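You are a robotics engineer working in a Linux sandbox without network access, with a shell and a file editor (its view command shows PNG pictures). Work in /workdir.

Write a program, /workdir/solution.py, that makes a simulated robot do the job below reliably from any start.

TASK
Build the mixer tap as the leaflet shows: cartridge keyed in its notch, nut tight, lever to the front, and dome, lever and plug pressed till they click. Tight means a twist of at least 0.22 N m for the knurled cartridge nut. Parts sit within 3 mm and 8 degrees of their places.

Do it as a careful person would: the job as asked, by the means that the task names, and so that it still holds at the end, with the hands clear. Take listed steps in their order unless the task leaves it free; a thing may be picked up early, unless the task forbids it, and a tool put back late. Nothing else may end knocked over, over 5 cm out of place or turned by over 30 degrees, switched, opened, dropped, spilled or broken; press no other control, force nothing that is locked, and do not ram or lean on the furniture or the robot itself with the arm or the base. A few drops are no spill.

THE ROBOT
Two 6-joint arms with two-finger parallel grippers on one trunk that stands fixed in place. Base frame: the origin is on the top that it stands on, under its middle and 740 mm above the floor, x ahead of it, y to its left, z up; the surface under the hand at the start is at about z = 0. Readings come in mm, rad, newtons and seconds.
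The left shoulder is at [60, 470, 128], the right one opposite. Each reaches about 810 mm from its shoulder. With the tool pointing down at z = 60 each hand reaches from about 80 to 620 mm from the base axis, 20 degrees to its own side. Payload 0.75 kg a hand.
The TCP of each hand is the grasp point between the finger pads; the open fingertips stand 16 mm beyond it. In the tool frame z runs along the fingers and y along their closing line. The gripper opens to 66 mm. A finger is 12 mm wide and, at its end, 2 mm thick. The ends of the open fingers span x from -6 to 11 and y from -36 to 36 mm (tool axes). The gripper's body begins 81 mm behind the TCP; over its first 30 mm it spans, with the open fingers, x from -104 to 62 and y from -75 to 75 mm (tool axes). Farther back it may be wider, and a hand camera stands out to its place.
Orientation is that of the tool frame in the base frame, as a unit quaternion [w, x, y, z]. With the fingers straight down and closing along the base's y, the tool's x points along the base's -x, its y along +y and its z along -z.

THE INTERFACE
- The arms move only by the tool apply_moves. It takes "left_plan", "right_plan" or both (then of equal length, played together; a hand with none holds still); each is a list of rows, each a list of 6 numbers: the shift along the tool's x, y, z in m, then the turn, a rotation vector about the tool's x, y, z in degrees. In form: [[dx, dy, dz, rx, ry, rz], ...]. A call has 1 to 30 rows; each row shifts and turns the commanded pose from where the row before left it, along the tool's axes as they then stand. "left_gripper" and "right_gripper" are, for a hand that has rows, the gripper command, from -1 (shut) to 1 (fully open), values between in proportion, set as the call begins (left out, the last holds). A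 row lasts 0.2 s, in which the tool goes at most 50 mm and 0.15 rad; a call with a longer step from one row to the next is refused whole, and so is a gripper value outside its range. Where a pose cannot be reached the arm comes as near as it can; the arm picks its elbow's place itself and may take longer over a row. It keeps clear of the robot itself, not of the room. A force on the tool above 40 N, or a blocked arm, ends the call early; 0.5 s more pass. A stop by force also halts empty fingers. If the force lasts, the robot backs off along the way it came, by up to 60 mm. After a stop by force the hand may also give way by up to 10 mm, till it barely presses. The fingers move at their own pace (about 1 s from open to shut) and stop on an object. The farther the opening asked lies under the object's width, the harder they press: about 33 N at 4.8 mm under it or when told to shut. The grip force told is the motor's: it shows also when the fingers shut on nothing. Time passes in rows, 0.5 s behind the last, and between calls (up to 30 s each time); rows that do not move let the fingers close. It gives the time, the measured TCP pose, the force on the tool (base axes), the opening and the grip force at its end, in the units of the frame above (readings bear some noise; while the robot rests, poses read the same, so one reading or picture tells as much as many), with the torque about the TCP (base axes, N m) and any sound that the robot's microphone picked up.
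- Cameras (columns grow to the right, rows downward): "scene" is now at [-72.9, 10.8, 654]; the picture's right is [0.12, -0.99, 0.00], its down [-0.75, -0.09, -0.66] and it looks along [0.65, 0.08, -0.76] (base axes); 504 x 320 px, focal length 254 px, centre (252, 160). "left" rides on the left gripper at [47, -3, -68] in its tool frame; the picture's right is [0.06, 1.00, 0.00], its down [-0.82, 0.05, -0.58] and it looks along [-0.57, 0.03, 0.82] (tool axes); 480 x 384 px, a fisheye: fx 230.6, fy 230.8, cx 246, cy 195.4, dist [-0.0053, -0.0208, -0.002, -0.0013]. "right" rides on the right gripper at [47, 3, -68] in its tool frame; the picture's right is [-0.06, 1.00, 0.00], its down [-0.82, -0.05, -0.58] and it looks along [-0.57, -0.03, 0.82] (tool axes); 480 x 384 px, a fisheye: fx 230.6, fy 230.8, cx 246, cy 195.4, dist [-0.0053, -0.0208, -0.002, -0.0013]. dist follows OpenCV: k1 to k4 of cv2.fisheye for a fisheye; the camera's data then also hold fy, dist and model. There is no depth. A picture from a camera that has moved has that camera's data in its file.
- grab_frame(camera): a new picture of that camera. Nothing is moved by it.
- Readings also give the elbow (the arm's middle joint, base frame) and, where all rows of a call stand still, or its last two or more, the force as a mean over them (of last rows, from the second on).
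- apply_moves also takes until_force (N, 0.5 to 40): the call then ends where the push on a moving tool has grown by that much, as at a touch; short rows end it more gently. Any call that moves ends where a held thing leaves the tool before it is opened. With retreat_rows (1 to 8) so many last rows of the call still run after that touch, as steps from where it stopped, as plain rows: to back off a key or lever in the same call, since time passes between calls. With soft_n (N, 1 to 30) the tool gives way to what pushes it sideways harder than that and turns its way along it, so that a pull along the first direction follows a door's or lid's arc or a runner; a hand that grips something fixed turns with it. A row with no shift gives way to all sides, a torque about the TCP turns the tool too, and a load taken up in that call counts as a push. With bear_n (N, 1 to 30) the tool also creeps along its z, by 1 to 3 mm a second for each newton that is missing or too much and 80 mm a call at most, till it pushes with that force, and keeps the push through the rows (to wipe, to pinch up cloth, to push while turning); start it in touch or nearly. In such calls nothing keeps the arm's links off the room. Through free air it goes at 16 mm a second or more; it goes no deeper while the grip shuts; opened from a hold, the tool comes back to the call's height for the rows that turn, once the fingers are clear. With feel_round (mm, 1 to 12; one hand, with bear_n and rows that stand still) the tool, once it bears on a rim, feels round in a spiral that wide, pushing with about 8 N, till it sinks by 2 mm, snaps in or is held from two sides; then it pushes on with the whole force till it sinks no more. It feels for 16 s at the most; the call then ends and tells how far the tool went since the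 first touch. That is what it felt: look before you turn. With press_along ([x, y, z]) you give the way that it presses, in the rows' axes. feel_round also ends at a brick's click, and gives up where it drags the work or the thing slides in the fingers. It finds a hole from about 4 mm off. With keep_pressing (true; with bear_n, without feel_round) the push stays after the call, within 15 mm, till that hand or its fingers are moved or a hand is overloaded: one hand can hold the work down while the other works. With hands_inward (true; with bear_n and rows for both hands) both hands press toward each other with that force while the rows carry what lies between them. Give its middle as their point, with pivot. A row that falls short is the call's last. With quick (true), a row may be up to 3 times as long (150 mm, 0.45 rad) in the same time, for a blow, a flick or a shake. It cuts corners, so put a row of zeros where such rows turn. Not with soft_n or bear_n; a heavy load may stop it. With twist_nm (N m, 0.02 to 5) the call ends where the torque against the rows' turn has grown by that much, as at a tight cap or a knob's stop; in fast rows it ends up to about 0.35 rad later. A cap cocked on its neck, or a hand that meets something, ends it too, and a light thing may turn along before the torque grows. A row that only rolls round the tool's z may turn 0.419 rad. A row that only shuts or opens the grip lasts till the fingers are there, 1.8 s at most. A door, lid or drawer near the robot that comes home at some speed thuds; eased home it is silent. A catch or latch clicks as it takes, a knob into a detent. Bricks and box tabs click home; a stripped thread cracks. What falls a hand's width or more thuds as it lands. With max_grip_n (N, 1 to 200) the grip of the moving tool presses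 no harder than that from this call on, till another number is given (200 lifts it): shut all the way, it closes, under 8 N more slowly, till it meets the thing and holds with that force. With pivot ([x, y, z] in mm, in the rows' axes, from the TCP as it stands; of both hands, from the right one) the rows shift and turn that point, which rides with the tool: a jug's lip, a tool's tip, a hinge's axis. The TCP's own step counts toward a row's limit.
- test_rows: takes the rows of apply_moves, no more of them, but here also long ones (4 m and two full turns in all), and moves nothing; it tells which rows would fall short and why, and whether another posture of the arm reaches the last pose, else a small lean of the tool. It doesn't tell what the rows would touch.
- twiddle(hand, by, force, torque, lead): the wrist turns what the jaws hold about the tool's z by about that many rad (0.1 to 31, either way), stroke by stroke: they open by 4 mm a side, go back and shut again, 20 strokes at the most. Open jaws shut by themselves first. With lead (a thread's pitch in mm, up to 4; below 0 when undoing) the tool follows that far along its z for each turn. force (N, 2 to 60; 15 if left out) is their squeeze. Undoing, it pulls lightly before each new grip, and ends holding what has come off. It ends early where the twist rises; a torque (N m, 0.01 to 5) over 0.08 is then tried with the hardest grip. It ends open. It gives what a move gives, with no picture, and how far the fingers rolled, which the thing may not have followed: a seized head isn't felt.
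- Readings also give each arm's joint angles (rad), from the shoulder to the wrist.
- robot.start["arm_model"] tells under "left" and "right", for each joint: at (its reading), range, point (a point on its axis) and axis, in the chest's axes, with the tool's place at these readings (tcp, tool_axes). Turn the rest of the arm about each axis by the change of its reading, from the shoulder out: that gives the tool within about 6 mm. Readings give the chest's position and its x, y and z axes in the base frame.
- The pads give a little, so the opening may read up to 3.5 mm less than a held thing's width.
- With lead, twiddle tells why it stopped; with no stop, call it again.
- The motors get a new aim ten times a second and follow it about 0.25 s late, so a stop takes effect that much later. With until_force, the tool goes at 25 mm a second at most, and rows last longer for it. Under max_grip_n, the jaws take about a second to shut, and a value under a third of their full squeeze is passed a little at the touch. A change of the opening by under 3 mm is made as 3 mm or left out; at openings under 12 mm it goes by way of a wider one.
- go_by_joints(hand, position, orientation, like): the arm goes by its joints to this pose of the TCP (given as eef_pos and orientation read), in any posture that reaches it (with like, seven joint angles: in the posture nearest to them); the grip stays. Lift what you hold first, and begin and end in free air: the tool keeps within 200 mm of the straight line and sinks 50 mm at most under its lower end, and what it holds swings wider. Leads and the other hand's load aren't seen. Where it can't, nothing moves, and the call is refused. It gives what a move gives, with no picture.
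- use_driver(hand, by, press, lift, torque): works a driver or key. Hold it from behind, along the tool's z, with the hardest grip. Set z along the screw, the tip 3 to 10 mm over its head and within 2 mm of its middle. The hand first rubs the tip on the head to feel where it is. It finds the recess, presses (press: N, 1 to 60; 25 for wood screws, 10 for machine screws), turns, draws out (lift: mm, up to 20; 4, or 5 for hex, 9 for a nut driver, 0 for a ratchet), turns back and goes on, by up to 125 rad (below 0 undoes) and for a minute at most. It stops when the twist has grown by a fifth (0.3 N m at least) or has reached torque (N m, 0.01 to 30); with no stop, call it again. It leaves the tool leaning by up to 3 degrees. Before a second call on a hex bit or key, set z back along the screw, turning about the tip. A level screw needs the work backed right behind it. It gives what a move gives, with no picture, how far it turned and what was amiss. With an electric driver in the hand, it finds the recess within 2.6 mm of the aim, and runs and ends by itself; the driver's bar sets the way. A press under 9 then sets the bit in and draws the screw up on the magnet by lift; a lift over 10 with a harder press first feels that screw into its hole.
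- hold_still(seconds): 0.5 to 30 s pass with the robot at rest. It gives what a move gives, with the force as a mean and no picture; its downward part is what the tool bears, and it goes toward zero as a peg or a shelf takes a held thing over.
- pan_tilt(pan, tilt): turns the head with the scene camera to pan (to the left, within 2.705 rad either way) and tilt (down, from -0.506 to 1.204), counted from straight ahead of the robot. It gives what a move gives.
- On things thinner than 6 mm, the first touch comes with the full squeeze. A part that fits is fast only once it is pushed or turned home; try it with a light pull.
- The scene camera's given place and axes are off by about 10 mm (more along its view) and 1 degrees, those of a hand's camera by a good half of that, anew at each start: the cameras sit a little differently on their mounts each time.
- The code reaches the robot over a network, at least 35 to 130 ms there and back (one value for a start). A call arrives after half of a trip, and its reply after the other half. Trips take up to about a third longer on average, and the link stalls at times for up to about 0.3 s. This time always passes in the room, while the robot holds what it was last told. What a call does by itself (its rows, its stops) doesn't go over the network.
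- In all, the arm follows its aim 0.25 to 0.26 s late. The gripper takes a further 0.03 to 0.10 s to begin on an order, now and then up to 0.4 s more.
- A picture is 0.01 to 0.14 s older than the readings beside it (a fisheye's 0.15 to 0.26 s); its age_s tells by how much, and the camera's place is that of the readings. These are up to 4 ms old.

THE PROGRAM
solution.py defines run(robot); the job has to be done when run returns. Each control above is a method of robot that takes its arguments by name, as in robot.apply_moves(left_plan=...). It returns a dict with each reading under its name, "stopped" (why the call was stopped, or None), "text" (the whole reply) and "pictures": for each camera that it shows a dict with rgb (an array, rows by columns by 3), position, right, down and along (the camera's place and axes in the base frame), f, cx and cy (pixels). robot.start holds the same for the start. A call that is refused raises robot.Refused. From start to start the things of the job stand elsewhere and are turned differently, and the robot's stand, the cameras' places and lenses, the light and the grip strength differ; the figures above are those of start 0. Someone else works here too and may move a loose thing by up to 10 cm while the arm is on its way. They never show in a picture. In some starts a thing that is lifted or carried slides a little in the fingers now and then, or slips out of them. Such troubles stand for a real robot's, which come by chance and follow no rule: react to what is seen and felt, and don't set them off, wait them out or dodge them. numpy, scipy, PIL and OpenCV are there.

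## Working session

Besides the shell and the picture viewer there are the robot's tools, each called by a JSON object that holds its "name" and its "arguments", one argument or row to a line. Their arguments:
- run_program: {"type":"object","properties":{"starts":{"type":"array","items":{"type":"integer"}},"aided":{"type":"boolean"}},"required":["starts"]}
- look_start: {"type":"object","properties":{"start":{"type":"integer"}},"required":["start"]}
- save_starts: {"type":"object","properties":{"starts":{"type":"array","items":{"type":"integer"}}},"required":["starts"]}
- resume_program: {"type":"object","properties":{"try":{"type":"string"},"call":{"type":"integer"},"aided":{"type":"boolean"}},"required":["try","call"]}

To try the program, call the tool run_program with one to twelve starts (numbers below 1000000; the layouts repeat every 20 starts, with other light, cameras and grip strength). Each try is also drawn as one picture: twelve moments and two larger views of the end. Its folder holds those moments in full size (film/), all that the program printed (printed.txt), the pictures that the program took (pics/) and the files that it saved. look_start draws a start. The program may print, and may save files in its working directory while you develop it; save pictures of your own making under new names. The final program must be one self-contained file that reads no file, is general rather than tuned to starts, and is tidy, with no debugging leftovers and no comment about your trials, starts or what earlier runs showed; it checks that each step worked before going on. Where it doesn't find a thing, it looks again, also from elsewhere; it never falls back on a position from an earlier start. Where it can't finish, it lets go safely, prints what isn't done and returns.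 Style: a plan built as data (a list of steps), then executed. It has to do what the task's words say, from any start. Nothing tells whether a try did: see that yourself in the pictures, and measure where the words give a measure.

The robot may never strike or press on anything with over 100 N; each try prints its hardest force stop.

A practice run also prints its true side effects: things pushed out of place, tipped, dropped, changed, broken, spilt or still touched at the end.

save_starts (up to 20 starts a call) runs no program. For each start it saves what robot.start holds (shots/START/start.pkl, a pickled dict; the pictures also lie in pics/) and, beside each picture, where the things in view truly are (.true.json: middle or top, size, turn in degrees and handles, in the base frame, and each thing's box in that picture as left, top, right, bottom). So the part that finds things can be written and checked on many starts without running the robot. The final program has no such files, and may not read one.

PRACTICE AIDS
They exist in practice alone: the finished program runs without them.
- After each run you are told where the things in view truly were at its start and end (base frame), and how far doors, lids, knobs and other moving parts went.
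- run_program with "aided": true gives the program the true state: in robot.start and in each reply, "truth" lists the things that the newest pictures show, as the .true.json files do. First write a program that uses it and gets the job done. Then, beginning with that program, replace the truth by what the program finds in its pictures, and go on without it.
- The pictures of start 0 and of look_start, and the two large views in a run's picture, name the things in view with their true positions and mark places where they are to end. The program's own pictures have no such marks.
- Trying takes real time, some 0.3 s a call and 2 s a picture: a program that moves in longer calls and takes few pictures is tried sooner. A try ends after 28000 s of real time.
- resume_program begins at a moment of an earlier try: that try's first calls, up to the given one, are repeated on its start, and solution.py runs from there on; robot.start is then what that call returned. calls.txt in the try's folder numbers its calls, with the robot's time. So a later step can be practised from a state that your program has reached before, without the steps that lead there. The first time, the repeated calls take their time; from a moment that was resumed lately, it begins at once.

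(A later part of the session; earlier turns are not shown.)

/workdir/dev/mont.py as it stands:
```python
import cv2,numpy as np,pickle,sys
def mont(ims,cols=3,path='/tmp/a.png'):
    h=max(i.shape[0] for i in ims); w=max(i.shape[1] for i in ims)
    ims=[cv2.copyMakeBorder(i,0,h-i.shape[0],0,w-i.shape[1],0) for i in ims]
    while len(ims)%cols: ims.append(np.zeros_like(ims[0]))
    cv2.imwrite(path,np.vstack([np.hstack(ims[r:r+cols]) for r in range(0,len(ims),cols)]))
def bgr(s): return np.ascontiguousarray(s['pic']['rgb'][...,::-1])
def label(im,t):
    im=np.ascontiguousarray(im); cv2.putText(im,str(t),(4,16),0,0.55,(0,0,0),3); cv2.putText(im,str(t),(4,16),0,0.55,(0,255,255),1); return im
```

```bash
cd /workdir && cat src/f_job.py
```

```text
# ------------------------------------------------------------------ room to move

WOOD = grid(np.arange(-60.0, 180, 20), span(280, 20), [BOARD_TOP])
WOOD = WOOD[(WOOD[:, 0] > 60) | (np.abs(WOOD[:, 1]) > 75)]
# Solids are upright boxes with round corners: (x, y, half depth, half width, radius, bottom, top).
# The fixed ones: plate, its guides, ring stands, pegs, and the laundry beyond the board's ends.
FIXTURES = np.array([
    [0, 0, 55, 65, 0, 0, PLATE_TOP], *([x, y, 19, 19.5, 0, 0, 21] for x in (-44.5, 44.5) for y in (-54.5, 54.5)),
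    *([x, y, 0, 0, radius, 0, top] for x, y in ((-30, 135), (-30, 230), (55, 190)) for radius, top in ((24, 20), (18, 26))),
    [145, 104, 0, 0, 21, 0, 57], [145, -65, 0, 0, 6, 0, 34], [145, -65, 0, 0, 15, 0, 18],
    [100, 470, 100, 60, 60, 0, 130], [118, -460, 185, 140, 0, 0, 38]])
LEAFLET_FOOT = 212
STRIPE = grid([-57, -46], [-53, 53], [PLATE_TOP - 2, PLATE_TOP + 1])
# Ways in which a thing may shift between the pads, in the tool frame.
PADS = np.array([3.4, 0, 9])
SLIPS = np.array([pose(PADS + [x, 0, z], (0, pitch, 0)) @ pose(-PADS)
                  for x, z, pitch in grid(span(8, 2), span(12, 2), span(24, 6))])
TILES = grid(np.arange(-64.0, 200, 64), span(320, 64), [BOARD_TOP, 20])
SURVEY = [((-10, 190, 220), 0, 0), ((110, 190, 200), 0, 5), ((80, 230, 200), -70, 0), ((70, 90, 200), -50, 10),
          ((-20, 70, 210), -30, 5)]
WIDE_SURVEY = [((-80, 260, 210), -10, -10), ((30, 330, 230), 20, 0), ((150, 280, 210), -40, 0), ((110, 30, 230), 0, -5),
               ((-70, 60, 230), -60, -10), ((-190, 90, 210), -20, -5), ((-170, 240, 210), -40, -10)]


def hand_points(width):
    """Points on the outside of a hand, in its tool frame."""
    rings = [(16, -5, 10, 3), (4, -11, 14, 11), (-8, -15, 17, 16), (-20, -18, 19, 20), (-34, -25, 25, 25),
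             (-48, -31, 31, 30), (-60, -25, 22, 28)]
    fingers = np.vstack([grid(np.linspace(back, front, 4), [0, thick], [z]) for z, back, front, thick in rings])
    return np.vstack(finger_points(fingers, width) + [
        grid([-24, -2, 20], span(78, 13), [-70, -98]), grid([38, 50, 63], [-11, 0, 11], [-66, -90]),
        grid([-120, -102, -84, -65, -42], [-26, 0, 26], [-88, -135]), grid([-42, 0, 42], [-42, 0, 42], [-150, -200])])


def gaps(points, solids):
    """How far each point stays from solids."""
    aside = np.linalg.norm(np.maximum(np.abs(points[:, None, :2] - solids[:, :2]) - solids[:, 2:4], 0), axis=-1)
    z = points[:, 2:]
    return np.maximum(aside - solids[:, 4], np.maximum(solids[:, 5] - z, z - solids[:, 6])).min(1)


def clearance(points, solids):
    """How far points stay from solids and from the leaflet."""
    return min(gaps(points, solids).min(), (LEAFLET_FOOT + points @ [-1, 0, 0.42]).min())


def hold_at(height, depth, yaw, lean):
    """The tool's pose in the frame of a part that it holds at a height on its axis, with
    the fingertips depth beyond the axis."""
    return hand_pose((0, 0, height), yaw, lean) @ pose((-PADS[0], 0, depth - 16))


def upright_hold(low, high, yaw, lean):
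    """A hold between two heights. The fingers toe in, so they bear near their tips."""
    slant = np.radians(lean)
    tips = low + 7 * abs(np.sin(slant))
    bearing = min(max(tips, 0) + 7, (max(tips, 0) + high) / 2)
    return hold_at(bearing, (bearing - tips) / np.cos(slant), yaw, lean)


def all_holds(shape):
    """Holds across a part's wall from any direction, and by the rims of its two ends."""
    _, low, high = max(shape.walls)
    for height, yaw, lean in grid(np.linspace(low, high, 7)[1::2], np.arange(-175, 180, 10), np.arange(-175, 180, 10)):
        yield hold_at(height, min(7, shape.radius / 2), yaw, lean)
    for yaw, roll, lean in grid(np.arange(0, 360, 15), [-90, 90], span(30, 15)) if shape.height < OPEN - 10 else ():
        rim = upright(*shape.middle, yaw) @ pose((shape.radius - 3, 0, 0), (0, -90, 0))
        yield rim @ upright(0, 0, 0, roll) @ pose(turn=(0, lean, 0)) @ pose((-PADS[0], 0, -10))


def breadth(shape, hold):
    """How wide a part is between the pads."""
    return shape.height if abs(hold[2, 1]) > 0.7 else 2 * max(shape.walls)[0]


def opening_for(shape, hold):
    return min(breadth(shape, hold) + 22, OPEN)


def rests(shape, hold):
    """Ways to set a held part down: standing, on its side, upside down. Gives for each its
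    cost and the part's orientation. It may be left a little tilted, to spare the hand's lean."""
    along, ways = hold[:3, 2], []
    side = unit(along * [shape.round, 1, 0])
    for rank, (down, slack) in enumerate(((shape.down, shape.safe_tilt), (side, 8), (UP, shape.safe_tilt))):
        lean = angle_between(down, along)
        for tilt in np.linspace(0, slack, 4):
            if lean - tilt < 68 and (tilt == 0 or lean - tilt > 25) and abs(down @ hold[:3, 1]) < 0.85:
                tilted = turned_towards(down, along, tilt) @ down
                ways.append((180 * rank + np.interp(lean - tilt, [0, 45, 68], [0, 45, 115]) + 35 * (tilt / slack) ** 2,
                             turned_towards(tilted, -UP, angle_between(tilted, -UP))))
    return sorted(ways, key=BY_SCORE)


class Workbench:
    """Both arms and what they know of the things on the board."""

    def __init__(self, robot):
        self.robot = robot
        self.arms = [Arm(robot, side) for side in ("left", "right")]
        self.parts = [Part("body", upright(0, 0, PLATE_TOP), fitted=True)]
        self.guide, self.snaps_before, self.failed_holds = self.parts[0], 0, []

    def note(self, *words):  #dev
        self.robot.log(*words)  #dev

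    def axis(self):
        """Where the tap's axis stands, by the part on which the next one is centred."""
        return carry(self.guide.pose, [0, 0, self.guide.shape.height])[:2]

    def top(self):
        """The height of the tap's axis so far."""
        return max(part.pose[2, 3] + part.shape.height for part in self.parts if part.fitted)

    def snaps(self):
        return sum(arm.snaps for arm in self.arms)

    def solids(self, but=None):
        return np.vstack([FIXTURES, self.own_solids()] + [part.solids() for part in self.parts if part is not but])

    def own_solids(self):
        """The robot's shoulders, its mast and the mast's foot."""
        mast = self.arms[0].from_base[:2, 3]
        return np.array([[*arm.shoulder()[:2], 0, 0, 70, 0, 190] for arm in self.arms]
                        + [[*mast, 0, 0, 25, 0, 700], [*mast, 0, 0, 58, 0, 90]])

    # -- getting about

    def home(self, arm, out=330):
        return hand_pose((-40, out if arm.side == "left" else -out, 260), 0, 0)

    def travel(self, arm, target):
        """Send the other arm home, then go over everything to target."""
        for other in self.arms:
            if other is not arm and np.linalg.norm(other.tool()[:3, 3] - self.home(other)[:3, 3]) > 30:
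                self.route(other, self.home(other))
                other.anchor()
        self.route(arm, target)

    def route(self, arm, target):
        start, points, solids = arm.tool(), hand_points(arm.width), self.solids(arm.load)
        if arm.load is not None:
            points = np.vstack([points] + [hull[::2] for hull in arm.load.hulls(arm.load.in_hand)])

        def lifted(T, height):
            while height > T[2, 3] and arm.solve(raised(T, height - T[2, 3])) is None:
                height -= 10
            return raised(T, max(height - T[2, 3], 0))

        def gap(a, b):
            swept = np.vstack([carry(arm.tool(joints), points) for joints in np.linspace(a, b, 14)])
            return min(clearance(swept, solids), headroom(swept))

        if arm.solve(target) is None:
            raise Trouble("a pose is out of reach")
        ways, lowest = [], max(start[2, 3], target[2, 3], 70)
        for detour, height in product(([], [arm.solve(self.home(arm, 200))]), np.arange(lowest, max(lowest + 1, 300), 20)):
            first, last = lifted(start, height), lifted(target, height)
            rise = arm.line_to(first) if first[2, 3] > start[2, 3] + 3 else []
            corners = [(rise or [arm.joints])[-1], *detour, arm.solve(last)]
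            ways.append((min(map(gap, corners, corners[1:])), rise + corners[1:], last))
            if ways[-1][0] > 14:
                break
        room, path, last = max(ways, key=BY_SCORE)
        self.note("route", arm.side, target[:3, 3], "room", round(room), "top", round(last[2, 3]))  #dev
        if not arm.follow(path) or last[2, 3] > target[2, 3] + 1 and not arm.go(target):
            raise Trouble(f"the {arm.side} arm was stopped on its way")
        if arm.astray:
            arm.anchor()

    def strain(self, arm, tool):
        """How far a pose stretches the arm beyond comfort."""
        wrist = carry(inverse(arm.from_base) @ tool, [0, 0, -200])
        return max(np.linalg.norm(wrist - arm.pivots[1]) - 545, 0)

    def outward(self, arm, place):
        """The bearing of a place from the arm's shoulder."""
        x, y = place[:2] - arm.shoulder()[:2]
        return np.degrees(np.arctan2(y, x))

    # -- looking

    def look(self, arm, tag=""):
        """A picture whose camera pose is checked against the board."""
        view = arm.snap()
        before = view.camera  #dev
        if arm.load is not None:
            arm.load.pose = arm.tool() @ arm.load.in_hand
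        view.registered = arm.register(view, board_outline(view.camera[:3, 3]),
                                       [hull for part in self.parts for hull in part.hulls()])
        view.balance(WOOD, view.without([hull for part in self.parts for hull in part.hulls()]))
        if arm.load is not None:
            arm.load.pose = arm.tool() @ arm.load.in_hand
        k = self.robot.keep(tag, view=view, side=arm.side, tool=arm.tool(), width=arm.width, parts=[(p.name, p.pose) for p in self.parts])  #dev
        self.note("look", k, tag, view.registered and (round(view.fit_info.hits), round(float(view.fit_info.share), 2)), difference(view.camera, before))  #dev
        return view

    def sight(self, view, part):
        near = [other for other in self.parts if other is not part and np.linalg.norm(other.pose[:3, 3] - part.pose[:3, 3]) < 250]
        return [Sight(view, view.clear, near)]

    def calibrate(self):
        """Find the board, and where each hand and its camera truly are. Gives the views."""
        board = find_board(View(self.robot.start["pictures"]["scene"]))
        for pan, tilt in ((0.0, 0.9), (0.25, 0.8), (-0.25, 0.8)):
            if board is None:
                self.robot.pan_tilt(pan=pan, tilt=tilt)
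                board = find_board(View(self.robot.grab_frame(camera="scene")["pictures"]["scene"]))
        if board is None:
            raise Trouble("the board with the tap body is not in sight")
        views = []
        for arm in self.arms:
            arm.from_base = inverse(board)
            arm.find_mount([(self.robot.start["pictures"][arm.side], OPEN)])
            views.append(self.look(arm, "start"))
            arm.anchor()
        for arm in self.arms:
            arm.follow([arm.solve(self.home(arm))])
        return views

    def look_from(self, arm, target):
        """A list with the view from target or from above it; empty where neither can be had."""
        for extra in range(0, 120, 20):
            above = raised(target, extra)
            if arm.reaches(above) and clearance(carry(above, hand_points(OPEN)), self.solids()) > 20:
                if arm.width < OPEN - 3:
                    arm.set_grip(OPEN)
                self.travel(arm, above)
                return [self.look(arm, "survey")]
        return []

    def tour(self, stops):
        """Views of the board from these stops of the left hand and their mirror images."""
        return [view for (arm, way), (place, yaw, lean) in product(zip(self.arms, (1, -1)), stops)
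                for view in self.look_from(arm, hand_pose(np.multiply(place, [1, way, 1]), yaw * way, lean))]

    def unexplained(self, views):
        """Sights of all that is not a known part."""
        hulls = [STRIPE] + [hull for part in self.parts for hull in part.hulls()]
        return [Sight(view, view.without(hulls), []) for view in views if view.registered]

    def loose(self, name):
        return [part for part in self.parts if part.name == name and not part.fitted]

    def fits_in(self, name, where):
        """Whether a part can lie there: before the leaflet, and clear of the robot and the known parts."""
        def taken(points):
            return np.any([part.shape.holds(carry(inverse(part.pose) @ where, points)) for part in self.parts], 0)

        shape, middle = SHAPES[name], carry(where, SHAPES[name].middle)
        waist = drum(shape.radius - 1.5, 0.4 * shape.height, 0.55 * shape.height)
        rims = np.array([drum(radius, z - 4, z + 4) for radius, z in shape.profile if radius])
        doubles = [np.linalg.norm(part.middle() - middle) < min(part.shape.height, shape.height) / 2 + 1
                   for part in self.parts if not part.fitted]
        return middle[0] < LEAFLET_FOOT + 25 and gaps(middle[None], self.own_solids())[0] > 5 and not any(doubles) \
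            and taken(waist).mean() < 0.3 and taken(rims).mean(1).max() < 0.85

    def survey(self, names, views=()):
        """Find those of the named parts that stand on the board. Gives the views."""
        views = [*views, *self.tour(SURVEY)]
        self.parts = [part for part in self.parts if part.fitted]
        sights = self.unexplained(views)
        finds = [(find, name) for name in set(names) for find in search_upright(sights, SHAPES[name], TILES)]
        for find, name in sorted(finds, key=lambda entry: -entry[0].merit):
            room = min(np.linalg.norm((part.pose - find.pose)[:2, 3]) - part.shape.radius for part in self.parts)
            if find.merit > 0.42 and len(self.loose(name)) < names.count(name) and room > SHAPES[name].radius - 6:
                self.parts.append(Part(name, find.pose))
                self.note("found", name, find.pose[:3, 3], "yaw", round(yaw_of(find.pose)), "tilt", round(tilt_of(find.pose), 1), round(find.merit, 2))  #dev
        return views

    def leads(self, views, name, last):
        """Places where these views suggest a part that was last seen at last."""
        shape, sights, finds, given = SHAPES[name], self.unexplained(views), [], []
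        places = grid(np.arange(-310, LEAFLET_FOOT + 35, 6 * shape.pace), span(400, 6 * shape.pace), [0])
        places[:, 2] = ground_at(places) + shape.radius / 2 + shape.height / 4 + 6
        places = places[gaps(places, self.own_solids()) > 5]
        merits = detail_at(sights, shape, places) * np.exp(-np.linalg.norm((places - last)[:, :2], axis=1) / 300)
        for rank, k in enumerate(np.argsort(-merits)[:120]):
            finds += [find for find in search_tumbled(sights, shape, places[k], 2)[:1] if self.fits_in(name, find.pose)]
            finds.sort(key=BY_SCORE)
            self.note("   lead", places[k], round(merits[k], 3), *[(round(float(f.merit), 2), carry(f.pose, shape.middle), round(tilt_of(f.pose))) for f in finds[-1:]])  #dev
            if finds and finds[-1].merit > max(0.5 - 0.008 * rank, 0.28) and len(given) < 10:
                lead = carry(finds.pop().pose, shape.middle)
                if all(np.linalg.norm(lead - other) > 12 for other in given):
                    given.append(lead)
                    yield lead

    def look_round(self, part):
        """Close views of a part's place from three sides."""
        views, middle = [], part.middle()
        arm = min(self.arms, key=lambda arm: np.linalg.norm(middle - arm.shoulder()))
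        for yaw in self.outward(arm, middle) + np.array([-65, 0, 65, 35, -35, -100, 100]):
            if len(views) < 3:
                views += self.look_from(arm, hand_pose(middle, yaw, 12) @ pose((26, 0, -73 - part.shape.radius)))
        return views

    def study(self, name, middle):
        """Look at a place closely. Tells whether the named part is there."""
        part = Part(name, pose(middle - SHAPES[name].middle))
        views = self.look_round(part)
        sights = [sight for view in views for sight in self.sight(view, part)]
        count = 150 if part.shape.radius < 10 else 8  # only a close fit tells a small part's poses apart
        finds = search_tumbled(sights, part.shape, middle, count)
        if finds and np.linalg.norm(carry(finds[0].pose, part.shape.middle) - middle) > 3 * part.shape.pace - 4:
            finds += search_tumbled(sights, part.shape, carry(finds[0].pose, part.shape.middle), count)
        for find in sorted(finds, key=BY_SCORE, reverse=True)[:1]:
            self.note("   study", name, len(views), carry(find.pose, part.shape.middle), "tilt", round(tilt_of(find.pose)), np.array([(f.merit, tilt_of(f.pose)) for f in sorted(finds, key=BY_SCORE, reverse=True)[:3]]).ravel(), self.fits_in(name, find.pose), self.robot.true(name, find.pose))  #dev
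            if find.merit > 0.42 and self.fits_in(name, find.pose):
                part.pose = find.pose if part.shape.bars else min(find.pose @ np.array(part.shape.flips), key=tilt_of)
                self.parts.append(part)
                return True
        return False

    def spot(self, arm, part, reach):
        """Look at a loose part and correct its pose. Gives the sight."""
        sights = self.sight(self.look(arm, "spot " + part.name), part)
        tilt = 3 if not part.shape.round or tilt_of(part.pose) > 4 else 0.5
        find = track(sights, part.shape, part.pose, shifted(part.pose, grid(span(reach, 2), span(reach, 2), [0])),
                     np.diag([3, 3, 1, tilt, tilt, 4]) ** 2)
        self.note("   spot", find.pose[:3, 3], difference(find.pose, part.pose), round(find.hits), round(find.share, 2), round(find.merit, 2), self.robot.true(part.name, find.pose))  #dev
        if find.merit < (0.38 if reach > 6 else 0.3):
            raise Trouble(f"the {part.name} is no longer where it was")
        part.pose = find.pose
        return sights

    def check_hold(self, arm):
        """Look how the part sits in the hand. Gives the view."""
        part, view = arm.load, self.look(arm, "hold " + arm.load.name)
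        axes = np.kron(np.eye(2), arm.tool()[:3, :3])
        find = track(self.sight(view, part), part.shape, part.pose, arm.tool() @ SLIPS @ part.in_hand,
                     axes @ np.diag([2.0, 1, 2, 1.5, 4, 2]) ** 2 @ axes.T)
        self.note("   hold", arm.width, axes.T @ difference(find.pose, part.pose), round(find.hits), round(find.share, 2), round(find.merit, 2), "tilt", round(tilt_of(find.pose), 1), self.robot.true(part.name, find.pose))  #dev
        if arm.width < breadth(part.shape, inverse(part.in_hand)) / 2 or find.merit < 0.3:
            raise Trouble(f"the {part.name} is not in the hand as it should be")
        if find.hits > 0.6 * part.shape.radius:
            part.pose, part.in_hand = find.pose, inverse(arm.tool()) @ find.pose
        return view

    def find_axis(self, view):
        where, fit = refit(self.sight(view, self.guide), self.guide.shape, self.guide.pose,
                           np.diag([0.8, 0.8, 0.8, 0.05, 0.05, 0.5]) ** 2, (5, 3, 2, 2))
        self.note("   axis", self.guide.name, where[:3, 3], round(fit.hits), round(fit.share, 2))  #dev
        if fit.hits > 12 and fit.share > 0.35:
            self.guide.pose = where

    def inspect(self, views, step, part, yaw, least=0.43):
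        """Look how far down the tap a part has gone. Tells whether it is seen there."""
        if not views:
            return False
        finds = []
        for z in np.arange(step.seat, step.way[0] + 16, 12):
            part.pose = upright(*self.axis(), z, yaw)
            sights = [sight for view in views for sight in self.sight(view, part)]
            finds.append(track(sights, part.shape, part.pose, shifted(part.pose, grid([0], [0], span(6, 1.5))),
                               np.diag([0.6, 0.6, 1.5, 1.5, 1.5, 4]) ** 2))
        find = max(finds, key=BY_SCORE)
        self.note("   inspect", part.name, find.pose[:3, 3], "tilt", round(tilt_of(find.pose), 1), "yaw", round(yaw_of(find.pose), 1), round(find.hits), round(find.share, 2), np.array([f.merit for f in finds]), self.robot.true(part.name, find.pose))  #dev
        part.pose = find.pose
        return find.merit > least and find.pose[2, 3] > step.seat - (2 if len(views) > 1 else 4)
```

```bash
cd /workdir && grep -hE "swivel|swept|  turn " runs/047_start76/log.txt | head -30; echo; for d in runs/04[5-7]_*; do echo $d $(grep -cE "swivel lever" $d/log.txt) $(grep -cE "swivel spout" $d/log.txt) $(grep -E "swept" $d/log.txt | wc -l); done | head -40
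```

```text
[863 1311s] CHECKPOINT swivel call 863
[863 1311s] swivel spout right 15 164.86651818574262 270.0
[867 1319s]    turn spout 164.2 75 0.69 0.67 | ERR [ 0.3 -0.2  1.2] tilt 1 dyaw -1
[873 1332s]    swept [-1.73 -2.65  0.18] 23.0 [ 0.46  0.41  0.21 -0.07  0.07 -0.03]
[876 1335s]    turn spout -90.0 65 0.66 0.64 | ERR [-0.5  1.   0.8] tilt 1 dyaw 0
[876 1335s] swivel lever right 15 183.4461176810333 180.0
[879 1342s]    turn lever -173.4 64 0.71 0.69 | ERR [ 0.3 -1.  -0.1] tilt 0 dyaw 1
[884 1348s]    swept [ -2.59 -14.92  -2.06] 18.1 [ 1.13 -3.34 -0.72 -0.79  0.23  0.07]
[887 1351s]    turn lever -176.1 71 0.74 0.72 | ERR [-0.2 -0.9 -0.1] tilt 0 dyaw -0
[887 1351s] swivel lever right 15 183.89671530890936 180.0
[890 1354s]    turn lever -175.7 72 0.75 0.72 | ERR [-0.2 -0.9 -0.3] tilt 0 dyaw 0
[895 1360s]    swept [-1.91 -9.63 -1.69] 18.1 [ 1.41 -2.78 -0.64 -0.46 -0.04 -0.07]
[898 1363s]    turn lever -176.3 71 0.74 0.72 | ERR [-0.3 -0.7 -0.2] tilt 0 dyaw -0
[898 1363s] swivel lever right 15 183.653177464822 180.0
[901 1365s]    turn lever -176.4 64 0.73 0.71 | ERR [-0.  -1.   0.1] tilt 0 dyaw -0
[906 1372s]    swept [-1.7  -9.69  0.14] 18.4 [ 0.13 -1.65 -0.67 -0.59  0.08 -0.04]
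[909 1375s]    turn lever -177.0 65 0.74 0.71 | ERR [-0.1 -0.4  0.1] tilt 0 dyaw -0

runs/045_start49 1 1 1
runs/045_start52 1 1 1
runs/045_start53 1 1 1
runs/045_start54 1 1 1
runs/045_start55 1 1 2
runs/045_start56 1 1 1
runs/045_start57 1 1 1
runs/045_start58 1 1 2
runs/045_start59 1 1 1
runs/045_start60 1 1 1
runs/046_start61 0 0 0
runs/046_start62 1 1 1
runs/046_start63 1 1 1
runs/046_start64 0 0 0
runs/046_start65 1 1 1
runs/046_start66 1 1 1
runs/046_start67 1 1 1
runs/046_start68 1 1 1
runs/047_start69 1 1 2
runs/047_start70 1 1 1
runs/047_start71 1 1 1
runs/047_start72 1 1 1
runs/047_start73 1 2 2
runs/047_start74 0 0 0
runs/047_start75 1 1 1
runs/047_start76 3 1 4
```

```bash
cd /workdir && for d in runs/0[2-4][0-9]_*; do awk -v d=$d '/swivel lever/{f=1} f&&/swept|turn lever/{print d, $0}' $d/log.txt 2>/dev/null | cut -c1-150 > /tmp/o.txt; if grep -q swept /tmp/o.txt; then cat /tmp/o.txt; fi; done | head -70
```

```text
runs/042_start48 [508 720s] look 45 turn lever (153, 0.72) [-0.2   0.08  0.14  0.06 -0.01 -0.02]
runs/042_start48 [508 720s]    turn lever -175.7 63 0.64 0.62 | ERR [ 0.5 -0.3 -0.6] tilt 0 dyaw 0
runs/042_start48 [513 727s]    swept [ 1.07 -8.04 -3.11] 18.6 [-0.92 -0.69 -0.24 -0.12  0.15 -0.09]
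runs/042_start48 [516 730s] look 46 turn lever (142, 0.68) [-0.13 -0.18  0.05 -0.02  0.02  0.  ]
runs/042_start48 [516 730s]    turn lever -178.9 67 0.69 0.67 | ERR [ 0.5 -0.1 -0.4] tilt 0 dyaw -1
runs/045_start55 [759 1166s] look 196 turn lever (123, 0.67) [-0.37 -0.13  0.08  0.11  0.06 -0.04]
runs/045_start55 [759 1166s]    turn lever 176.5 55 0.58 0.56 | ERR [-1.3 13.1 -0.4] tilt 0 dyaw -21
runs/045_start55 [764 1172s]    swept [ 0.39  4.75 -0.54] 17.3 [-0.79  0.64 -3.41 -0.17  0.22  0.04]
runs/045_start55 [767 1175s] look 197 turn lever (113, 0.61) [-0.15  0.19 -0.01  0.01  0.    0.  ]
runs/045_start55 [767 1175s]    turn lever 179.4 55 0.57 0.55 | ERR [-2.5 15.6 -0.3] tilt 0 dyaw -24
runs/045_start58 [493 686s] look 121 turn lever (158, 0.77) [-0.19  0.1   0.04  0.02  0.04  0.03]
runs/045_start58 [493 686s]    turn lever -174.7 60 0.68 0.66 | ERR [0.9 0.6 0.5] tilt 0 dyaw 0
runs/045_start58 [498 693s]    swept [  1.48 -10.24  -1.98] 17.8 [-0.21 -1.53 -2.03 -0.32 -0.12  0.42]
runs/045_start58 [501 696s] look 122 turn lever (150, 0.73) [-0.03 -0.16 -0.05 -0.03 -0.03  0.01]
runs/045_start58 [501 696s]    turn lever -177.4 55 0.64 0.62 | ERR [1.5 1.1 0.3] tilt 0 dyaw -0
runs/047_start69 [683 979s] look 181 turn lever (131, 0.65) [-0.31  0.12  0.08 -0.    0.11 -0.  ]
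runs/047_start69 [683 979s]    turn lever -176.9 60 0.68 0.66 | ERR [1.9 2.4 0.2] tilt 0 dyaw 0
runs/047_start69 [688 986s]    swept [-1.27 -7.38 -1.04] 17.4 [ 0.04 -1.27 -1.18 -0.3  -0.   -0.08]
runs/047_start69 [691 988s] look 182 turn lever (126, 0.64) [-0.04 -0.13 -0.04 -0.02  0.01  0.02]
runs/047_start69 [691 988s]    turn lever -177.6 63 0.7 0.68 | ERR [1.9 2.5 0.1] tilt 0 dyaw 0
runs/047_start76 [879 1342s] look 248 turn lever (159, 0.75) [-0.31  0.24  0.04  0.01  0.11 -0.05]
runs/047_start76 [879 1342s]    turn lever -173.4 64 0.71 0.69 | ERR [ 0.3 -1.  -0.1] tilt 0 dyaw 1
runs/047_start76 [884 1348s]    swept [ -2.59 -14.92  -2.06] 18.1 [ 1.13 -3.34 -0.72 -0.79  0.23  0.07]
runs/047_start76 [887 1351s] look 249 turn lever (148, 0.72) [-0.07 -0.1  -0.03  0.01  0.   -0.02]
runs/047_start76 [887 1351s]    turn lever -176.1 71 0.74 0.72 | ERR [-0.2 -0.9 -0.1] tilt 0 dyaw -0
runs/047_start76 [890 1354s] look 250 turn lever (155, 0.73) [-0.07 -0.01  0.02 -0.04 -0.01 -0.01]
runs/047_start76 [890 1354s]    turn lever -175.7 72 0.75 0.72 | ERR [-0.2 -0.9 -0.3] tilt 0 dyaw 0
runs/047_start76 [895 1360s]    swept [-1.91 -9.63 -1.69] 18.1 [ 1.41 -2.78 -0.64 -0.46 -0.04 -0.07]
runs/047_start76 [898 1363s] look 251 turn lever (148, 0.72) [ 0.05 -0.07 -0.06 -0.02 -0.02 -0.03]
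runs/047_start76 [898 1363s]    turn lever -176.3 71 0.74 0.72 | ERR [-0.3 -0.7 -0.2] tilt 0 dyaw -0
runs/047_start76 [901 1365s] look 252 turn lever (151, 0.71) [-0.15  0.07 -0.02  0.08  0.03  0.03]
runs/047_start76 [901 1365s]    turn lever -176.4 64 0.73 0.71 | ERR [-0.  -1.   0.1] tilt 0 dyaw -0
runs/047_start76 [906 1372s]    swept [-1.7  -9.69  0.14] 18.4 [ 0.13 -1.65 -0.67 -0.59  0.08 -0.04]
runs/047_start76 [909 1375s] look 253 turn lever (146, 0.71) [ 0.08 -0.06 -0.07  0.01 -0.04 -0.03]
runs/047_start76 [909 1375s]    turn lever -177.0 65 0.74 0.71 | ERR [-0.1 -0.4  0.1] tilt 0 dyaw -0
```

```bash
cd /workdir && grep -n "CHECKPOINT step7" -A70 runs/047_start76/log.txt | cut -c1-190 | head -75
```

```text
668:[720 1114s] CHECKPOINT step7 call 720
669-[720 1114s] plan lever right cost 12 room [21.49 10.67  4.  ] side -165 end 180 hand yaw -54 lean 10
670-[721 1116s] route right [ 158.58 -120.97   93.72] room 23 top 202
671-[724 1123s] look 208 spot lever (39, 0.95) [-0.53 -0.07  0.03  0.05 -0.   -0.  ]
672-[724 1123s]    spot [ 157.93 -118.92   12.16] [ 0.45  0.06 -0.78 -0.47 -0.29 -1.23] 63 0.57 0.56 | ERR [0.4 0.6 0.6] tilt 0 dyaw -1
673-[724 1123s]    key -1 | ERR [0.4 0.6 0.6] tilt 0 dyaw -1
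674-[726 1125s] look 209 spot lever (27, 0.86) [ 0.37  0.01  0.14  0.03  0.01 -0.04]
675-[726 1125s]    spot [ 158.   -118.84   12.46] [ 0.07  0.08  0.3  -1.06 -0.46  0.45] 70 0.66 0.64 | ERR [-0.   1.   0.2] tilt 0 dyaw -1
676-[730 1129s] look 210 spot lever (24, 0.86) [-0.14 -0.09 -0.13  0.02 -0.   -0.01]
677-[730 1129s]    spot [ 158.24 -118.39   12.51] [ 0.24  0.45  0.05  0.16 -0.3  -0.22] 71 0.66 0.64 | ERR [0.3 1.4 0.3] tilt 0 dyaw -1
678-[730 1129s]    at [-0.08 -0.13  0.44 -0.04 -0.12 -0.17]
679-[731 1130s]    shut 40.9 33.1 [ 0.49 -0.32  1.49 -0.09 -0.35 -0.06]
680-[732 1130s] look 211 hold lever (20, 0.89) [-0.09 -0.03 -0.03  0.   -0.   -0.01]
681-[732 1130s]    hold 40.9 [-0.53  0.24  0.23  0.08 -0.37 -0.05] 53 0.64 0.61 tilt 0.9 | ERR [ 0.5  1.  -0.1] tilt 0 dyaw -1
682-[734 1132s] look 212 hold lever (22, 0.95) [-0.02 -0.01  0.01  0.    0.   -0.01]
683-[734 1132s]    hold 40.9 [-0.13  0.1   0.1  -0.1  -0.18 -0.27] 54 0.63 0.61 tilt 0.8 | ERR [ 0.2  1.5 -0.1] tilt 1 dyaw -0
684-[736 1133s] look 213 hold lever (23, 0.98) [ 0.01  0.    0.01  0.    0.   -0.  ]
685-[736 1133s]    hold 40.9 [-0.59 -0.07  0.63 -0.05 -0.47  0.17] 52 0.6 0.58 tilt 0.9 | ERR [ 0.5  0.5 -1.2] tilt 2 dyaw -0
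686-[736 1133s] route right [  0.31   0.54 202.78] room 22 top 203
687-[738 1138s] look 214 hold lever (114, 0.85) [ 0.09 -0.05 -0.06 -0.08 -0.01  0.02]
688-[738 1138s]    hold 40.5 [-0.16 -0.11  0.08 -0.1  -0.53 -0.85] 44 0.52 0.5 tilt 0.5 | ERR [0.2 2.4 0.4] tilt 1 dyaw -3
689-[738 1138s]    axis cartridge [-0.06  0.65 91.93] 7 0.74
690-[741 1140s] look 215 hold lever (111, 0.86) [ 0.1   0.16 -0.13  0.   -0.02  0.  ]
691-[741 1140s]    hold 40.5 [-0.18  0.01  0.12 -0.34 -0.37 -0.64] 45 0.52 0.5 tilt 0.4 | ERR [0.9 2.  0.2] tilt 1 dyaw -2
692-[741 1140s]    axis cartridge [ 0.08  1.44 91.97] 2 0.39
693-[743 1143s]     over [ -0.02  -0.6  165.28] tilt 0.1 yaw 179.9 F [-2.38 -5.31 -2.2 ] w 40.3
694-[744 1144s]     down 158 (158.0) [ -0.19  -0.14 156.77] tilt 0.2 yaw -179.9 F [0.29 1.3  2.7 ] w 40.3
695-[745 1144s] look 216 hold lever (105, 0.88) [-0.04 -0.12  0.05 -0.01 -0.   -0.02]
696-[745 1144s]    hold 40.3 [ 0.29 -0.08 -0.06 -0.07 -0.92 -1.03] 47 0.56 0.54 tilt 1.0 | ERR [0.2 1.6 0.2] tilt 2 dyaw -2
697-[745 1144s]    axis cartridge [ 0.05  0.76 91.97] 0 0.0
698-[746 1145s]     down 151 (151.8) [ -0.45  -0.34 151.54] tilt 0.1 yaw -179.6 F [-0.19 -1.5   0.7 ] w 39.7
699-[747 1147s]     push 0 [  0.07  -0.57 150.47] tilt 0.2 yaw 180.0 F [0.23 0.   3.74] w 39.7
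700-[748 1148s]     push 4 [  0.14   0.28 149.44] tilt 0.1 yaw 179.4 F [2.25 4.95 7.85] w 39.5
701-[749 1150s]     push 8 [  0.1    0.43 149.18] tilt 0.1 yaw 179.7 F [ 2.67  6.4  12.1 ] w 39.5
702-[750 1151s]     push 12 [ -0.03   0.53 148.81] tilt 0.4 yaw 179.8 F [ 2.67  5.47 14.46] w 39.5
703-[754 1154s] look 217 check lever (145, 0.83) [-0.1  -0.07 -0.09 -0.02 -0.    0.03]
704-[754 1154s]    inspect lever [ -0.04   0.78 149.22] tilt 1.0 yaw -177.5 68 0.63 [0.61 0.6  0.17] | ERR [0.2 2.4 0.7] tilt 0 dyaw -3
705-[754 1154s] route right [  2.65   6.25 212.54] room 17 top 213
706-[756 1158s] look 218 press lever (112, 0.91) [0.06 0.11 0.12 0.   0.   0.02]
707-[756 1158s]    axis cartridge [ 0.05  0.76 91.97] 0 0.0
708-[762 1166s]    press 0 [  0.69   0.68 151.79] [1.4  2.18 2.75] 24.3
709-[763 1167s]    press 0 [  0.05  -0.32 149.59] [-1.07 -3.34  1.97] 24.3
710-[764 1168s]    press 4 [  0.24   0.56 149.15] [ 0.45  0.   14.22] 24.3
711-[765 1170s]    press 8 [  0.42   0.63 148.96] [ 1.94  2.76 20.47] 24.3
712-[766 1171s]    >> apply_moves {} None | heard: snap
713-[766 1171s]    press 12 [  0.47   0.11 148.03] [ 2.03  1.64 20.4 ] 24.3
714-[770 1175s] look 219 check lever (110, 0.91) [ 0.15  0.06 -0.07 -0.02  0.01  0.  ]
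715-[770 1175s]    inspect lever [  0.26   0.87 148.23] tilt 1.6 yaw -177.2 79 0.64 [0.62 0.62 0.22] | ERR [-0.2  2.8 -0.7] tilt 0 dyaw -3
716-[770 1175s] CHECKPOINT step8 call 770
717-[770 1175s] plan plug right cost 0 room [28.21   inf  4.26] side 35 end 30 hand yaw 35 lean 10
718-[771 1176s] route right [  47.69 -236.74   80.45] room 17 top 210
719-[774 1181s] look 220 spot plug (34, 0.95) [ 0.03 -0.01  0.17  0.04  0.01  0.  ]
720-[774 1181s]    spot [  53.63 -255.53   11.88] [  4.33 -15.29  -0.18   0.01  -0.01   0.05] 7 0.12 0.11 | ERR [ 25.3 -71.3  -0.1] tilt 0
721-[774 1181s] TROUBLE plug the plug is no longer where it was
722-[776 1183s] route right [ -40. -330.  260.] room 96 top 260
723-[778 1188s] route left [-40. 330. 260.] room 114 top 260
724-[780 1190s] route left [-10. 190. 220.] room 114 top 261
725-[783 1194s] look 221 survey (136, 0.9) [-1.07  0.35 -0.55 -0.11 -0.24 -0.06]
726-[783 1194s] route left [110. 190. 200.] room 101 top 219
727-[786 1197s] look 222 survey (90, 0.88) [-0.63  0.81  1.01 -0.15 -0.11 -0.11]
728-[786 1197s] route left [ 80. 230. 200.] room 86 top 200
729-[788 1201s] look 223 survey (150, 0.91) [ 0.09 -1.86  0.51  0.39  0.02  0.15]
730-[788 1201s] route left [ 70.  90. 200.] room 42 top 202
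731-[791 1204s] look 224 survey (120, 0.9) [-0.4   0.44 -0.82 -0.01  0.11  0.  ]
732-[791 1204s] route left [-20.  70. 210.] room 23 top 210
733-[793 1206s] look 225 survey (161, 0.88) [ 1.26  0.24 -0.29 -0.01  0.24 -0.08]
734-[794 1208s] route left [-40. 330. 260.] room 58 top 260
735-[796 1212s] route right [ -10. -190.  220.] room 93 top 263
736-[799 1216s] look 226 survey (162, 0.93) [-0.65 -2.5  -0.3   0.5  -0.11  0.06]
737-[799 1216s] route right [ 110. -190.  200.] room 103 top 221
738-[802 1220s] look 227 survey (89, 0.85) [-1.04 -0.23  0.8   0.12 -0.04  0.06]
```

```bash
cd /workdir && ls runs/045_start55 | grep -v "^v[0-9]" | head -30; grep -n "CHECKPOINT swivel" -B12 -A22 runs/045_start55/log.txt | cut -c1-190; cat dev/harness.py | head -90
```

```text
calls.txt
ck_found1_9.pkl
ck_found2_9.pkl
ck_found3_9.pkl
ck_found4_9.pkl
ck_found5_9.pkl
ck_step0.pkl
ck_step1.pkl
ck_step2.pkl
ck_step3.pkl
ck_step4.pkl
ck_step5.pkl
ck_step6.pkl
ck_step7.pkl
ck_step8.pkl
ck_swivel.pkl
film
film.png
log.txt
pics
printed.txt
replies.txt
solution.py
698-[733 1122s] look 192 hold plug (76, 0.84) [ 0.11  0.03  0.05 -0.02 -0.02  0.01]
699-[733 1122s]    hold 16.7 [ 0.19 -0.13 -0.25  0.24  0.32 -0.08] 28 0.66 0.62 tilt 0.6 | ERR [ 1.1 -0.1  1.9] tilt 1
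700-[733 1122s]    axis lever [  0.03   1.04 147.87] 38 0.45
701-[734 1124s]     down 168.5 (165.6) [ -0.17  -0.57 169.06] tilt 0.2 yaw 29.8 F [3.04 7.18 4.8 ] w 16.7
702-[735 1125s]     push 0 [ -0.22  -0.32 168.88] tilt 0.3 yaw 29.8 F [-1.47 -2.23  9.49] w 16.7
703-[736 1127s]     push 4 [  0.01  -0.26 168.72] tilt 0.3 yaw 29.8 F [-2.25 -4.48 11.27] w 16.7
704-[737 1128s]     push 8 [ -0.11  -0.04 168.69] tilt 0.3 yaw 29.8 F [-3.52 -8.51 13.65] w 16.7
705-[738 1130s]     push 12 [ -0.22   0.09 168.42] tilt 0.3 yaw 29.8 F [-0.63 -1.58 20.97] w 16.7
706-[739 1131s]    >> apply_moves {} None | heard: snap
707-[739 1131s]     push 15 [ -0.45  -0.4  167.11] tilt 0.3 yaw 29.8 F [-1.9  -5.11 20.75] w 16.7
708-[743 1135s] look 193 check plug (93, 0.9) [-0.09 -0.02  0.01  0.    0.03 -0.01]
709-[743 1135s]    inspect plug [ -0.17   0.68 167.33] tilt 0.2 yaw 29.7 45 0.71 [0.68 0.67 0.14] | ERR [ 0.8 -0.3  1.3] tilt 0
710:[743 1135s] CHECKPOINT swivel call 743
711-[743 1135s] swivel spout right 15 165.2370959366254 270.0
712-[744 1136s] route right [-117.95   32.13  159.  ] room 31 top 236
713-[747 1143s] look 194 turn spout (103, 0.74) [-0.06 -0.18 -0.07 -0.07 -0.13 -0.08]
714-[747 1143s]    turn spout 164.4 68 0.7 0.68 | ERR [0.3 0.3 1. ] tilt 1 dyaw -1
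715-[753 1156s]    swept [-2.91 -2.99 -0.95] 22.4 [-0.43  0.76  0.33  0.15  0.31  0.03]
716-[756 1159s] look 195 turn spout (116, 0.89) [-0.08 -0.12 -0.07 -0.04  0.13  0.07]
717-[756 1159s]    turn spout -90.4 65 0.72 0.7 | ERR [0.7 0.4 1.1] tilt 1 dyaw 1
718-[756 1159s] swivel lever right 15 177.98652631892767 180.0
719-[757 1160s] route right [-71.93   3.57 240.87] room 38 top 241
720-[759 1166s] look 196 turn lever (123, 0.67) [-0.37 -0.13  0.08  0.11  0.06 -0.04]
721-[759 1166s]    turn lever 176.5 55 0.58 0.56 | ERR [-1.3 13.1 -0.4] tilt 0 dyaw -21
722-[764 1172s]    swept [ 0.39  4.75 -0.54] 17.3 [-0.79  0.64 -3.41 -0.17  0.22  0.04]
723-[767 1175s] look 197 turn lever (113, 0.61) [-0.15  0.19 -0.01  0.01  0.    0.  ]
724-[767 1175s]    turn lever 179.4 55 0.57 0.55 | ERR [-2.5 15.6 -0.3] tilt 0 dyaw -24
725-[769 1177s] route right [ -40. -330.  260.] room 57 top 260
726-[771 1182s] route left [-40. 330. 260.] room 115 top 262
import pickle, os, sys, time, numpy as np
np.set_printoptions(precision=2,suppress=True,linewidth=200)
NAMES={'black base ring':'black ring','white slide ring':'white ring','swivel spout':'spout','blue tap cartridge':'cartridge','knurled cartridge nut':'nut','chrome dome':'dome','tap lever':'lever','red lever plug':'plug'}
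class Spy:
    """development only: counts and logs the calls"""
    def __init__(s,robot,n=0):
        s.__dict__.update(robot=robot,n=n,last=robot.start,truth=robot.start.get('truth'),f=open('log.txt','a'),k=0,picture=None,g=open('replies.txt','a'))
        s.y0=([t['centre'][1] for t in s.truth or [] if t['name']=='tap body']+[None])[0]
    def log(s,*a):
        print(f'[{s.n} {s.last.get("time_s",0):.0f}s]',*a,file=s.f,flush=True)
    def __getattr__(s,name):
        t=getattr(s.robot,name)
        if name in('start','Refused'): return t
        def call(**kw):
            s.n+=1
            r=t(**kw)
            if r.get('truth'): s.truth=r['truth']
            if name=='grab_frame': s.picture=r['pictures'][kw['camera']]
            else:
                s.last=r
                print(f'#{s.n}',name,{k:(np.round(v,4).tolist() if 'plan' in k else v) for k,v in kw.items()},'\n',r['text'].split('truth')[0],file=s.g,flush=True)
                head=[l for l in r['text'].split('\n') if not l.startswith(('left','right','chest','head pan','time_s','truth','stops so far'))]
                if head or r['stopped']: s.log('   >>',name,{k:v for k,v in kw.items() if 'plan' not in k},r['stopped'],'|',' '.join(head)[:500])
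            return r
        return call
    def keep(s,tag,view=None,**what):
        s.k+=1
        small=dict(camera=view.camera,clear=np.packbits(view.clear>0.5),white=view.white,registered=view.registered)
        pickle.dump(dict(tag=tag,pic=s.picture,truth=s.truth,n=s.n,small=small,y0=s.y0,**what),open(f'v{s.k:03d}.pkl','wb'))
        return s.k
    def true(s,name,T):
        from core import carry,yaw_of,wrap
        if not s.truth or s.y0 is None: return ''
        ts=[t for t in s.truth if NAMES.get(t['name'])==name]
        if not ts: return 'TRUE unseen'
        def miss(t): return carry(T,{'spout':(71,0,42.5),'lever':(37,0,19),'cartridge':(2,0,34.5)}.get(name,(0,0,t['size'][2]/2)))-np.array(t['centre'])+[275,s.y0,0]
        t=min(ts,key=lambda t:np.linalg.norm(miss(t)))
        return f"| ERR {miss(t).round(1)} tilt {t['tilt']}"+(f" dyaw {wrap(yaw_of(T)-t['yaw']+(0 if name=='spout' else 90)):.0f}" if name in('spout','lever','cartridge') else '')
def save(job,name):
    r=job.robot;job.robot=None
    for a in job.arms:a.robot=None
    pickle.dump((job,r.n,r.y0),open(f'ck_{name}.pkl','wb'));job.robot=r
    for a in job.arms:a.robot=r
    r.log('CHECKPOINT',name,'call',r.n)
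def restore(robot,path):
    job,n,y0=pickle.load(open(path,'rb'));job.robot=Spy(robot,n);job.robot.y0=y0
    for a in job.arms:
        a.robot=job.robot; a.__dict__.setdefault("astray",False)
        if a.side+'_eef_pos' in robot.start:
            d=np.linalg.norm(np.array(robot.start[a.side+'_eef_pos'])-a.reply[a.side+'_eef_pos'])
            if d>3 and a.reply['time_s']==max(b.reply['time_s'] for b in job.arms): raise SystemExit(f'replay differs by {d} mm')
    return job
def true_parts(truth):
    from core import upright,pose,rotation,carry
    y0=[t for t in truth if t['name']=='tap body'][0]['centre'][1];out=[]
    for t in truth:
        n={'black base ring':'black ring','white slide ring':'white ring','swivel spout':'spout','blue tap cartridge':'cartridge','knurled cartridge nut':'nut','chrome dome':'dome','tap lever':'lever','red lever plug':'plug'}.get(t['name'])
        if not n: continue
        c=np.array(t['centre'])-[275,y0,0];yaw=t['yaw']-(90 if n in('cartridge','lever') else 0)
        off={'spout':(71,0,42.5),'lever':(37,0,19),'cartridge':(2,0,34.5)}.get(n,(0,0,t['size'][2]/2))
        T=pose(c,rotation((0,0,yaw))@rotation((0,t['tilt'] if n in('spout','lever') else 0,0)))@pose(-np.array(off))
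        out.append((n,T))
    return out
def tell(robot,*names):
    y0=[t for t in robot.start['truth'] if t['name']=='tap body'] if robot.start.get('truth') else None
    for t in robot.truth or []:
        if any(n in t['name'] for n in names): robot.log('      TRUE',t['name'],t['centre'],t['yaw'],t['tilt'],t['foot_top_z'],{k:v for k,v in t.items() if k not in('name','centre','yaw','tilt','foot_top_z','size','box')})
```

```bash
cd /workdir && cat dev/ev7.py; cat dev/vv.py | head -40; grep -n "lever" runs/045_start55/log.txt | cut -c1-170 | tail -30
```

```text
"""which way a fitted spout or lever points"""
import sys; sys.path.insert(0,'/workdir/dev')
from vv import *
import core,collections,re
from harness import NAMES
bad=collections.Counter();n=0
for d in sorted(glob.glob('/workdir/runs/04[15]*')+glob.glob('/workdir/runs/03[389]*')):
    if not os.path.exists(d+'/log.txt'): continue
    for l in open(d+'/log.txt'):
        m=re.search(r'look (\d+) turn (\w+)',l)
        if not m: continue
        s=load(d.split('/')[-1],int(m.group(1)));name=m.group(2)
        t=[t for t in s['truth'] if NAMES.get(t['name'])==name][0];true=t['yaw']-(90 if name=='lever' else 0)
        T=[T for n_,T in s['parts'] if n_==name][0];T=upright(*T[:3,3],true)
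        sights=[Sight(s['view'],s['view'].clear,[Part(n_,P) for n_,P in s['parts'] if n_!=name])]
        out=[];n+=1;show=False
        for off in (0,7,25,-40):
            G=T@upright(0,0,0,off)
            sp=np.diag([0.7,0.7,0.7,0.5,0.5,4])**2
            a=max((judge(sights,SHAPES[name],g,sp,(7,5,3,2)) for g in (G,find_bar(sights,SHAPES[name],G,48))),key=lambda f:f.hits)
            e=wrap(yaw_of(a.pose)-true)
            if abs(e)>2.5: bad[name,off]+=1;show=True
            out.append(f'{e:4.0f} {a.merit:.2f}')
        if show: print(d[-11:],m.group(1),name,' | '.join(out))
print(n,bad)
from core import *
from mont import *
import glob,os
np.set_printoptions(precision=2,suppress=True,linewidth=200)
def rundir(run): return f'/workdir/runs/{run}' if os.path.isdir(f'/workdir/runs/{run}') else glob.glob(f'/workdir/runs/{run}*')[0]
def unpack(s):
    if 'small' in s:
        v=s['view']=View(s['pic']);m=s['small'];v.camera,v.white,v.registered=m['camera'],m['white'],m['registered']
        v.clear=np.unpackbits(m['clear']).reshape(v.clear.shape).astype(np.float32)
    return s
def load(run,k):
    d=rundir(run)
    return unpack(pickle.load(open(f'{d}/v{k:03d}.pkl','rb')))
def loadall(run):
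    d=rundir(run)
    return {int(f[-7:-4]):unpack(pickle.load(open(f,'rb'))) for f in sorted(glob.glob(d+'/v*.pkl'))}
def img(s): return np.ascontiguousarray(s['pic']['rgb'][...,::-1])
def samp(s,P):
    u=s['view'].seen(P).astype(np.float32); return cv2.remap(img(s),u[...,0],u[...,1],cv2.INTER_CUBIC)
def plane(s,o,e,f,s0,s1,z0,z1,sc=6):
    a,z=np.meshgrid(np.arange(s0,s1,1/sc),np.arange(z1,z0,-1/sc))
    im=samp(s,np.array(o)+a[...,None]*np.array(e)+z[...,None]*np.array(f))
    for zz in range(int(np.ceil(z0/5))*5,int(z1),5):
        y=int((z1-zz)*sc);cv2.line(im,(0,y),(8 if zz%10 else 16,y),(0,255,0));cv2.line(im,(im.shape[1]-8,y),(im.shape[1],y),(0,255,0))
        if zz%10==0:cv2.putText(im,str(zz),(0,y-2),0,.4,(0,0,255))
    for ss in range(int(np.ceil(s0/5))*5,int(s1),5):
        x=int((ss-s0)*sc);cv2.line(im,(x,0),(x,6 if ss%10 else 12),(0,255,0))
        if ss%10==0:cv2.putText(im,str(ss),(x-8,24),0,.35,(0,0,255))
    return im
def side(s,xy,z0,z1,r,sc=6):
    p=s['view'].camera[:3,3];d=unit(np.array([xy[0]-p[0],xy[1]-p[1],0]))
    return plane(s,[*xy,0],[d[1],-d[0],0],UP,-r,r,z0,z1,sc)
def top(s,xy,z,r,sc=6,ry=None): return plane(s,[*xy,z],[0,-1,0],[1,0,0],-(ry or r),ry or r,-r,r,sc)
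def over(s,outs,scale=2,box=None,col=((0,255,0),(255,0,255),(0,255,255),(255,255,0)),mask=False,view=None,flip=True):
    v=view or s['view'];im=img(s)
    if mask is not False:
        m=v.clear if mask is True else mask
        im=im.copy();im[...,0]=np.where(m>0,im[...,0],im[...,0]//2+100)
    im=cv2.resize(im,None,fx=scale,fy=scale,interpolation=cv2.INTER_CUBIC)
    for o,c in zip(outs,col*9):
30:[33 44s] found lever [144.16 -64.63  22.26] yaw -90 tilt 4.8 0.63
74:[78 128s] found lever [143.87 -64.58  22.39] yaw -90 tilt 5.1 0.62
126:[134 228s] found lever [144.13 -64.43  22.59] yaw -90 tilt 5.3 0.6
177:[188 326s] found lever [143.86 -64.65  22.65] yaw -90 tilt 4.8 0.59
227:[243 429s] found lever [143.91 -64.49  22.52] yaw -90 tilt 4.7 0.61
278:[297 524s] found lever [143.98 -65.45  22.54] yaw -91 tilt 3.4 0.61
619:[650 1025s] plan lever right cost 10 room [15.63 10.67 13.03] side -165 end 180 hand yaw 104 lean 10
621:[654 1032s] look 172 spot lever (93, 0.77) [-0.35  0.47  0.13  0.05  0.05 -0.07]
624:[656 1034s] look 173 spot lever (81, 0.7) [-0.03  0.16 -0.06 -0.04  0.    0.02]
626:[659 1037s] look 174 spot lever (74, 0.67) [-0.13  0.05  0.05 -0.03 -0.01 -0.03]
630:[662 1040s] look 175 hold lever (27, 0.51) [-0.03 -0.02  0.01 -0.   -0.01 -0.01]
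632:[664 1042s] look 176 hold lever (34, 0.58) [-0.13 -0.05 -0.02 -0.03 -0.    0.  ]
634:[666 1043s] look 177 hold lever (40, 0.65) [-0.02 -0.03 -0.04 -0.    0.01  0.01]
637:[668 1049s] look 178 hold lever (74, 0.9) [ 0.19  0.22  0.02  0.02 -0.08 -0.01]
640:[671 1052s] look 179 hold lever (65, 0.9) [ 0.08  0.02  0.01 -0.02 -0.01  0.01]
647:[678 1058s] look 180 hold lever (63, 0.91) [ 0.12  0.09 -0.   -0.01 -0.01  0.  ]
656:[688 1071s] look 181 check lever (86, 0.71) [-0.05 -0.13 -0.09  0.   -0.05 -0.02]
657:[688 1071s]    inspect lever [ -0.46   0.93 149.67] tilt 1.0 yaw -179.5 64 0.62 [0.6  0.56 0.19] | ERR [-0.8 11.5  0.1] tilt 0 dyaw -17
659:[690 1074s] look 182 press lever (93, 0.85) [-0.09 -0.1   0.04 -0.01  0.09 -0.01]
667:[706 1093s] look 183 check lever (90, 0.93) [ 0.07  0.06  0.04  0.01 -0.02  0.01]
668:[706 1093s]    inspect lever [ -0.23   0.76 148.4 ] tilt 0.7 yaw 177.5 69 0.56 [0.54 0.55 0.23] | ERR [-0.4 12.2  0. ] tilt 0 dyaw -20
690:[723 1113s]    axis lever [ -0.19   0.57 147.85] 52 0.49
693:[726 1116s]    axis lever [ -0.21   0.65 147.62] 46 0.47
700:[733 1122s]    axis lever [  0.03   1.04 147.87] 38 0.45
718:[756 1159s] swivel lever right 15 177.98652631892767 180.0
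720:[759 1166s] look 196 turn lever (123, 0.67) [-0.37 -0.13  0.08  0.11  0.06 -0.04]
721:[759 1166s]    turn lever 176.5 55 0.58 0.56 | ERR [-1.3 13.1 -0.4] tilt 0 dyaw -21
723:[767 1175s] look 197 turn lever (113, 0.61) [-0.15  0.19 -0.01  0.01  0.    0.  ]
724:[767 1175s]    turn lever 179.4 55 0.57 0.55 | ERR [-2.5 15.6 -0.3] tilt 0 dyaw -24
```

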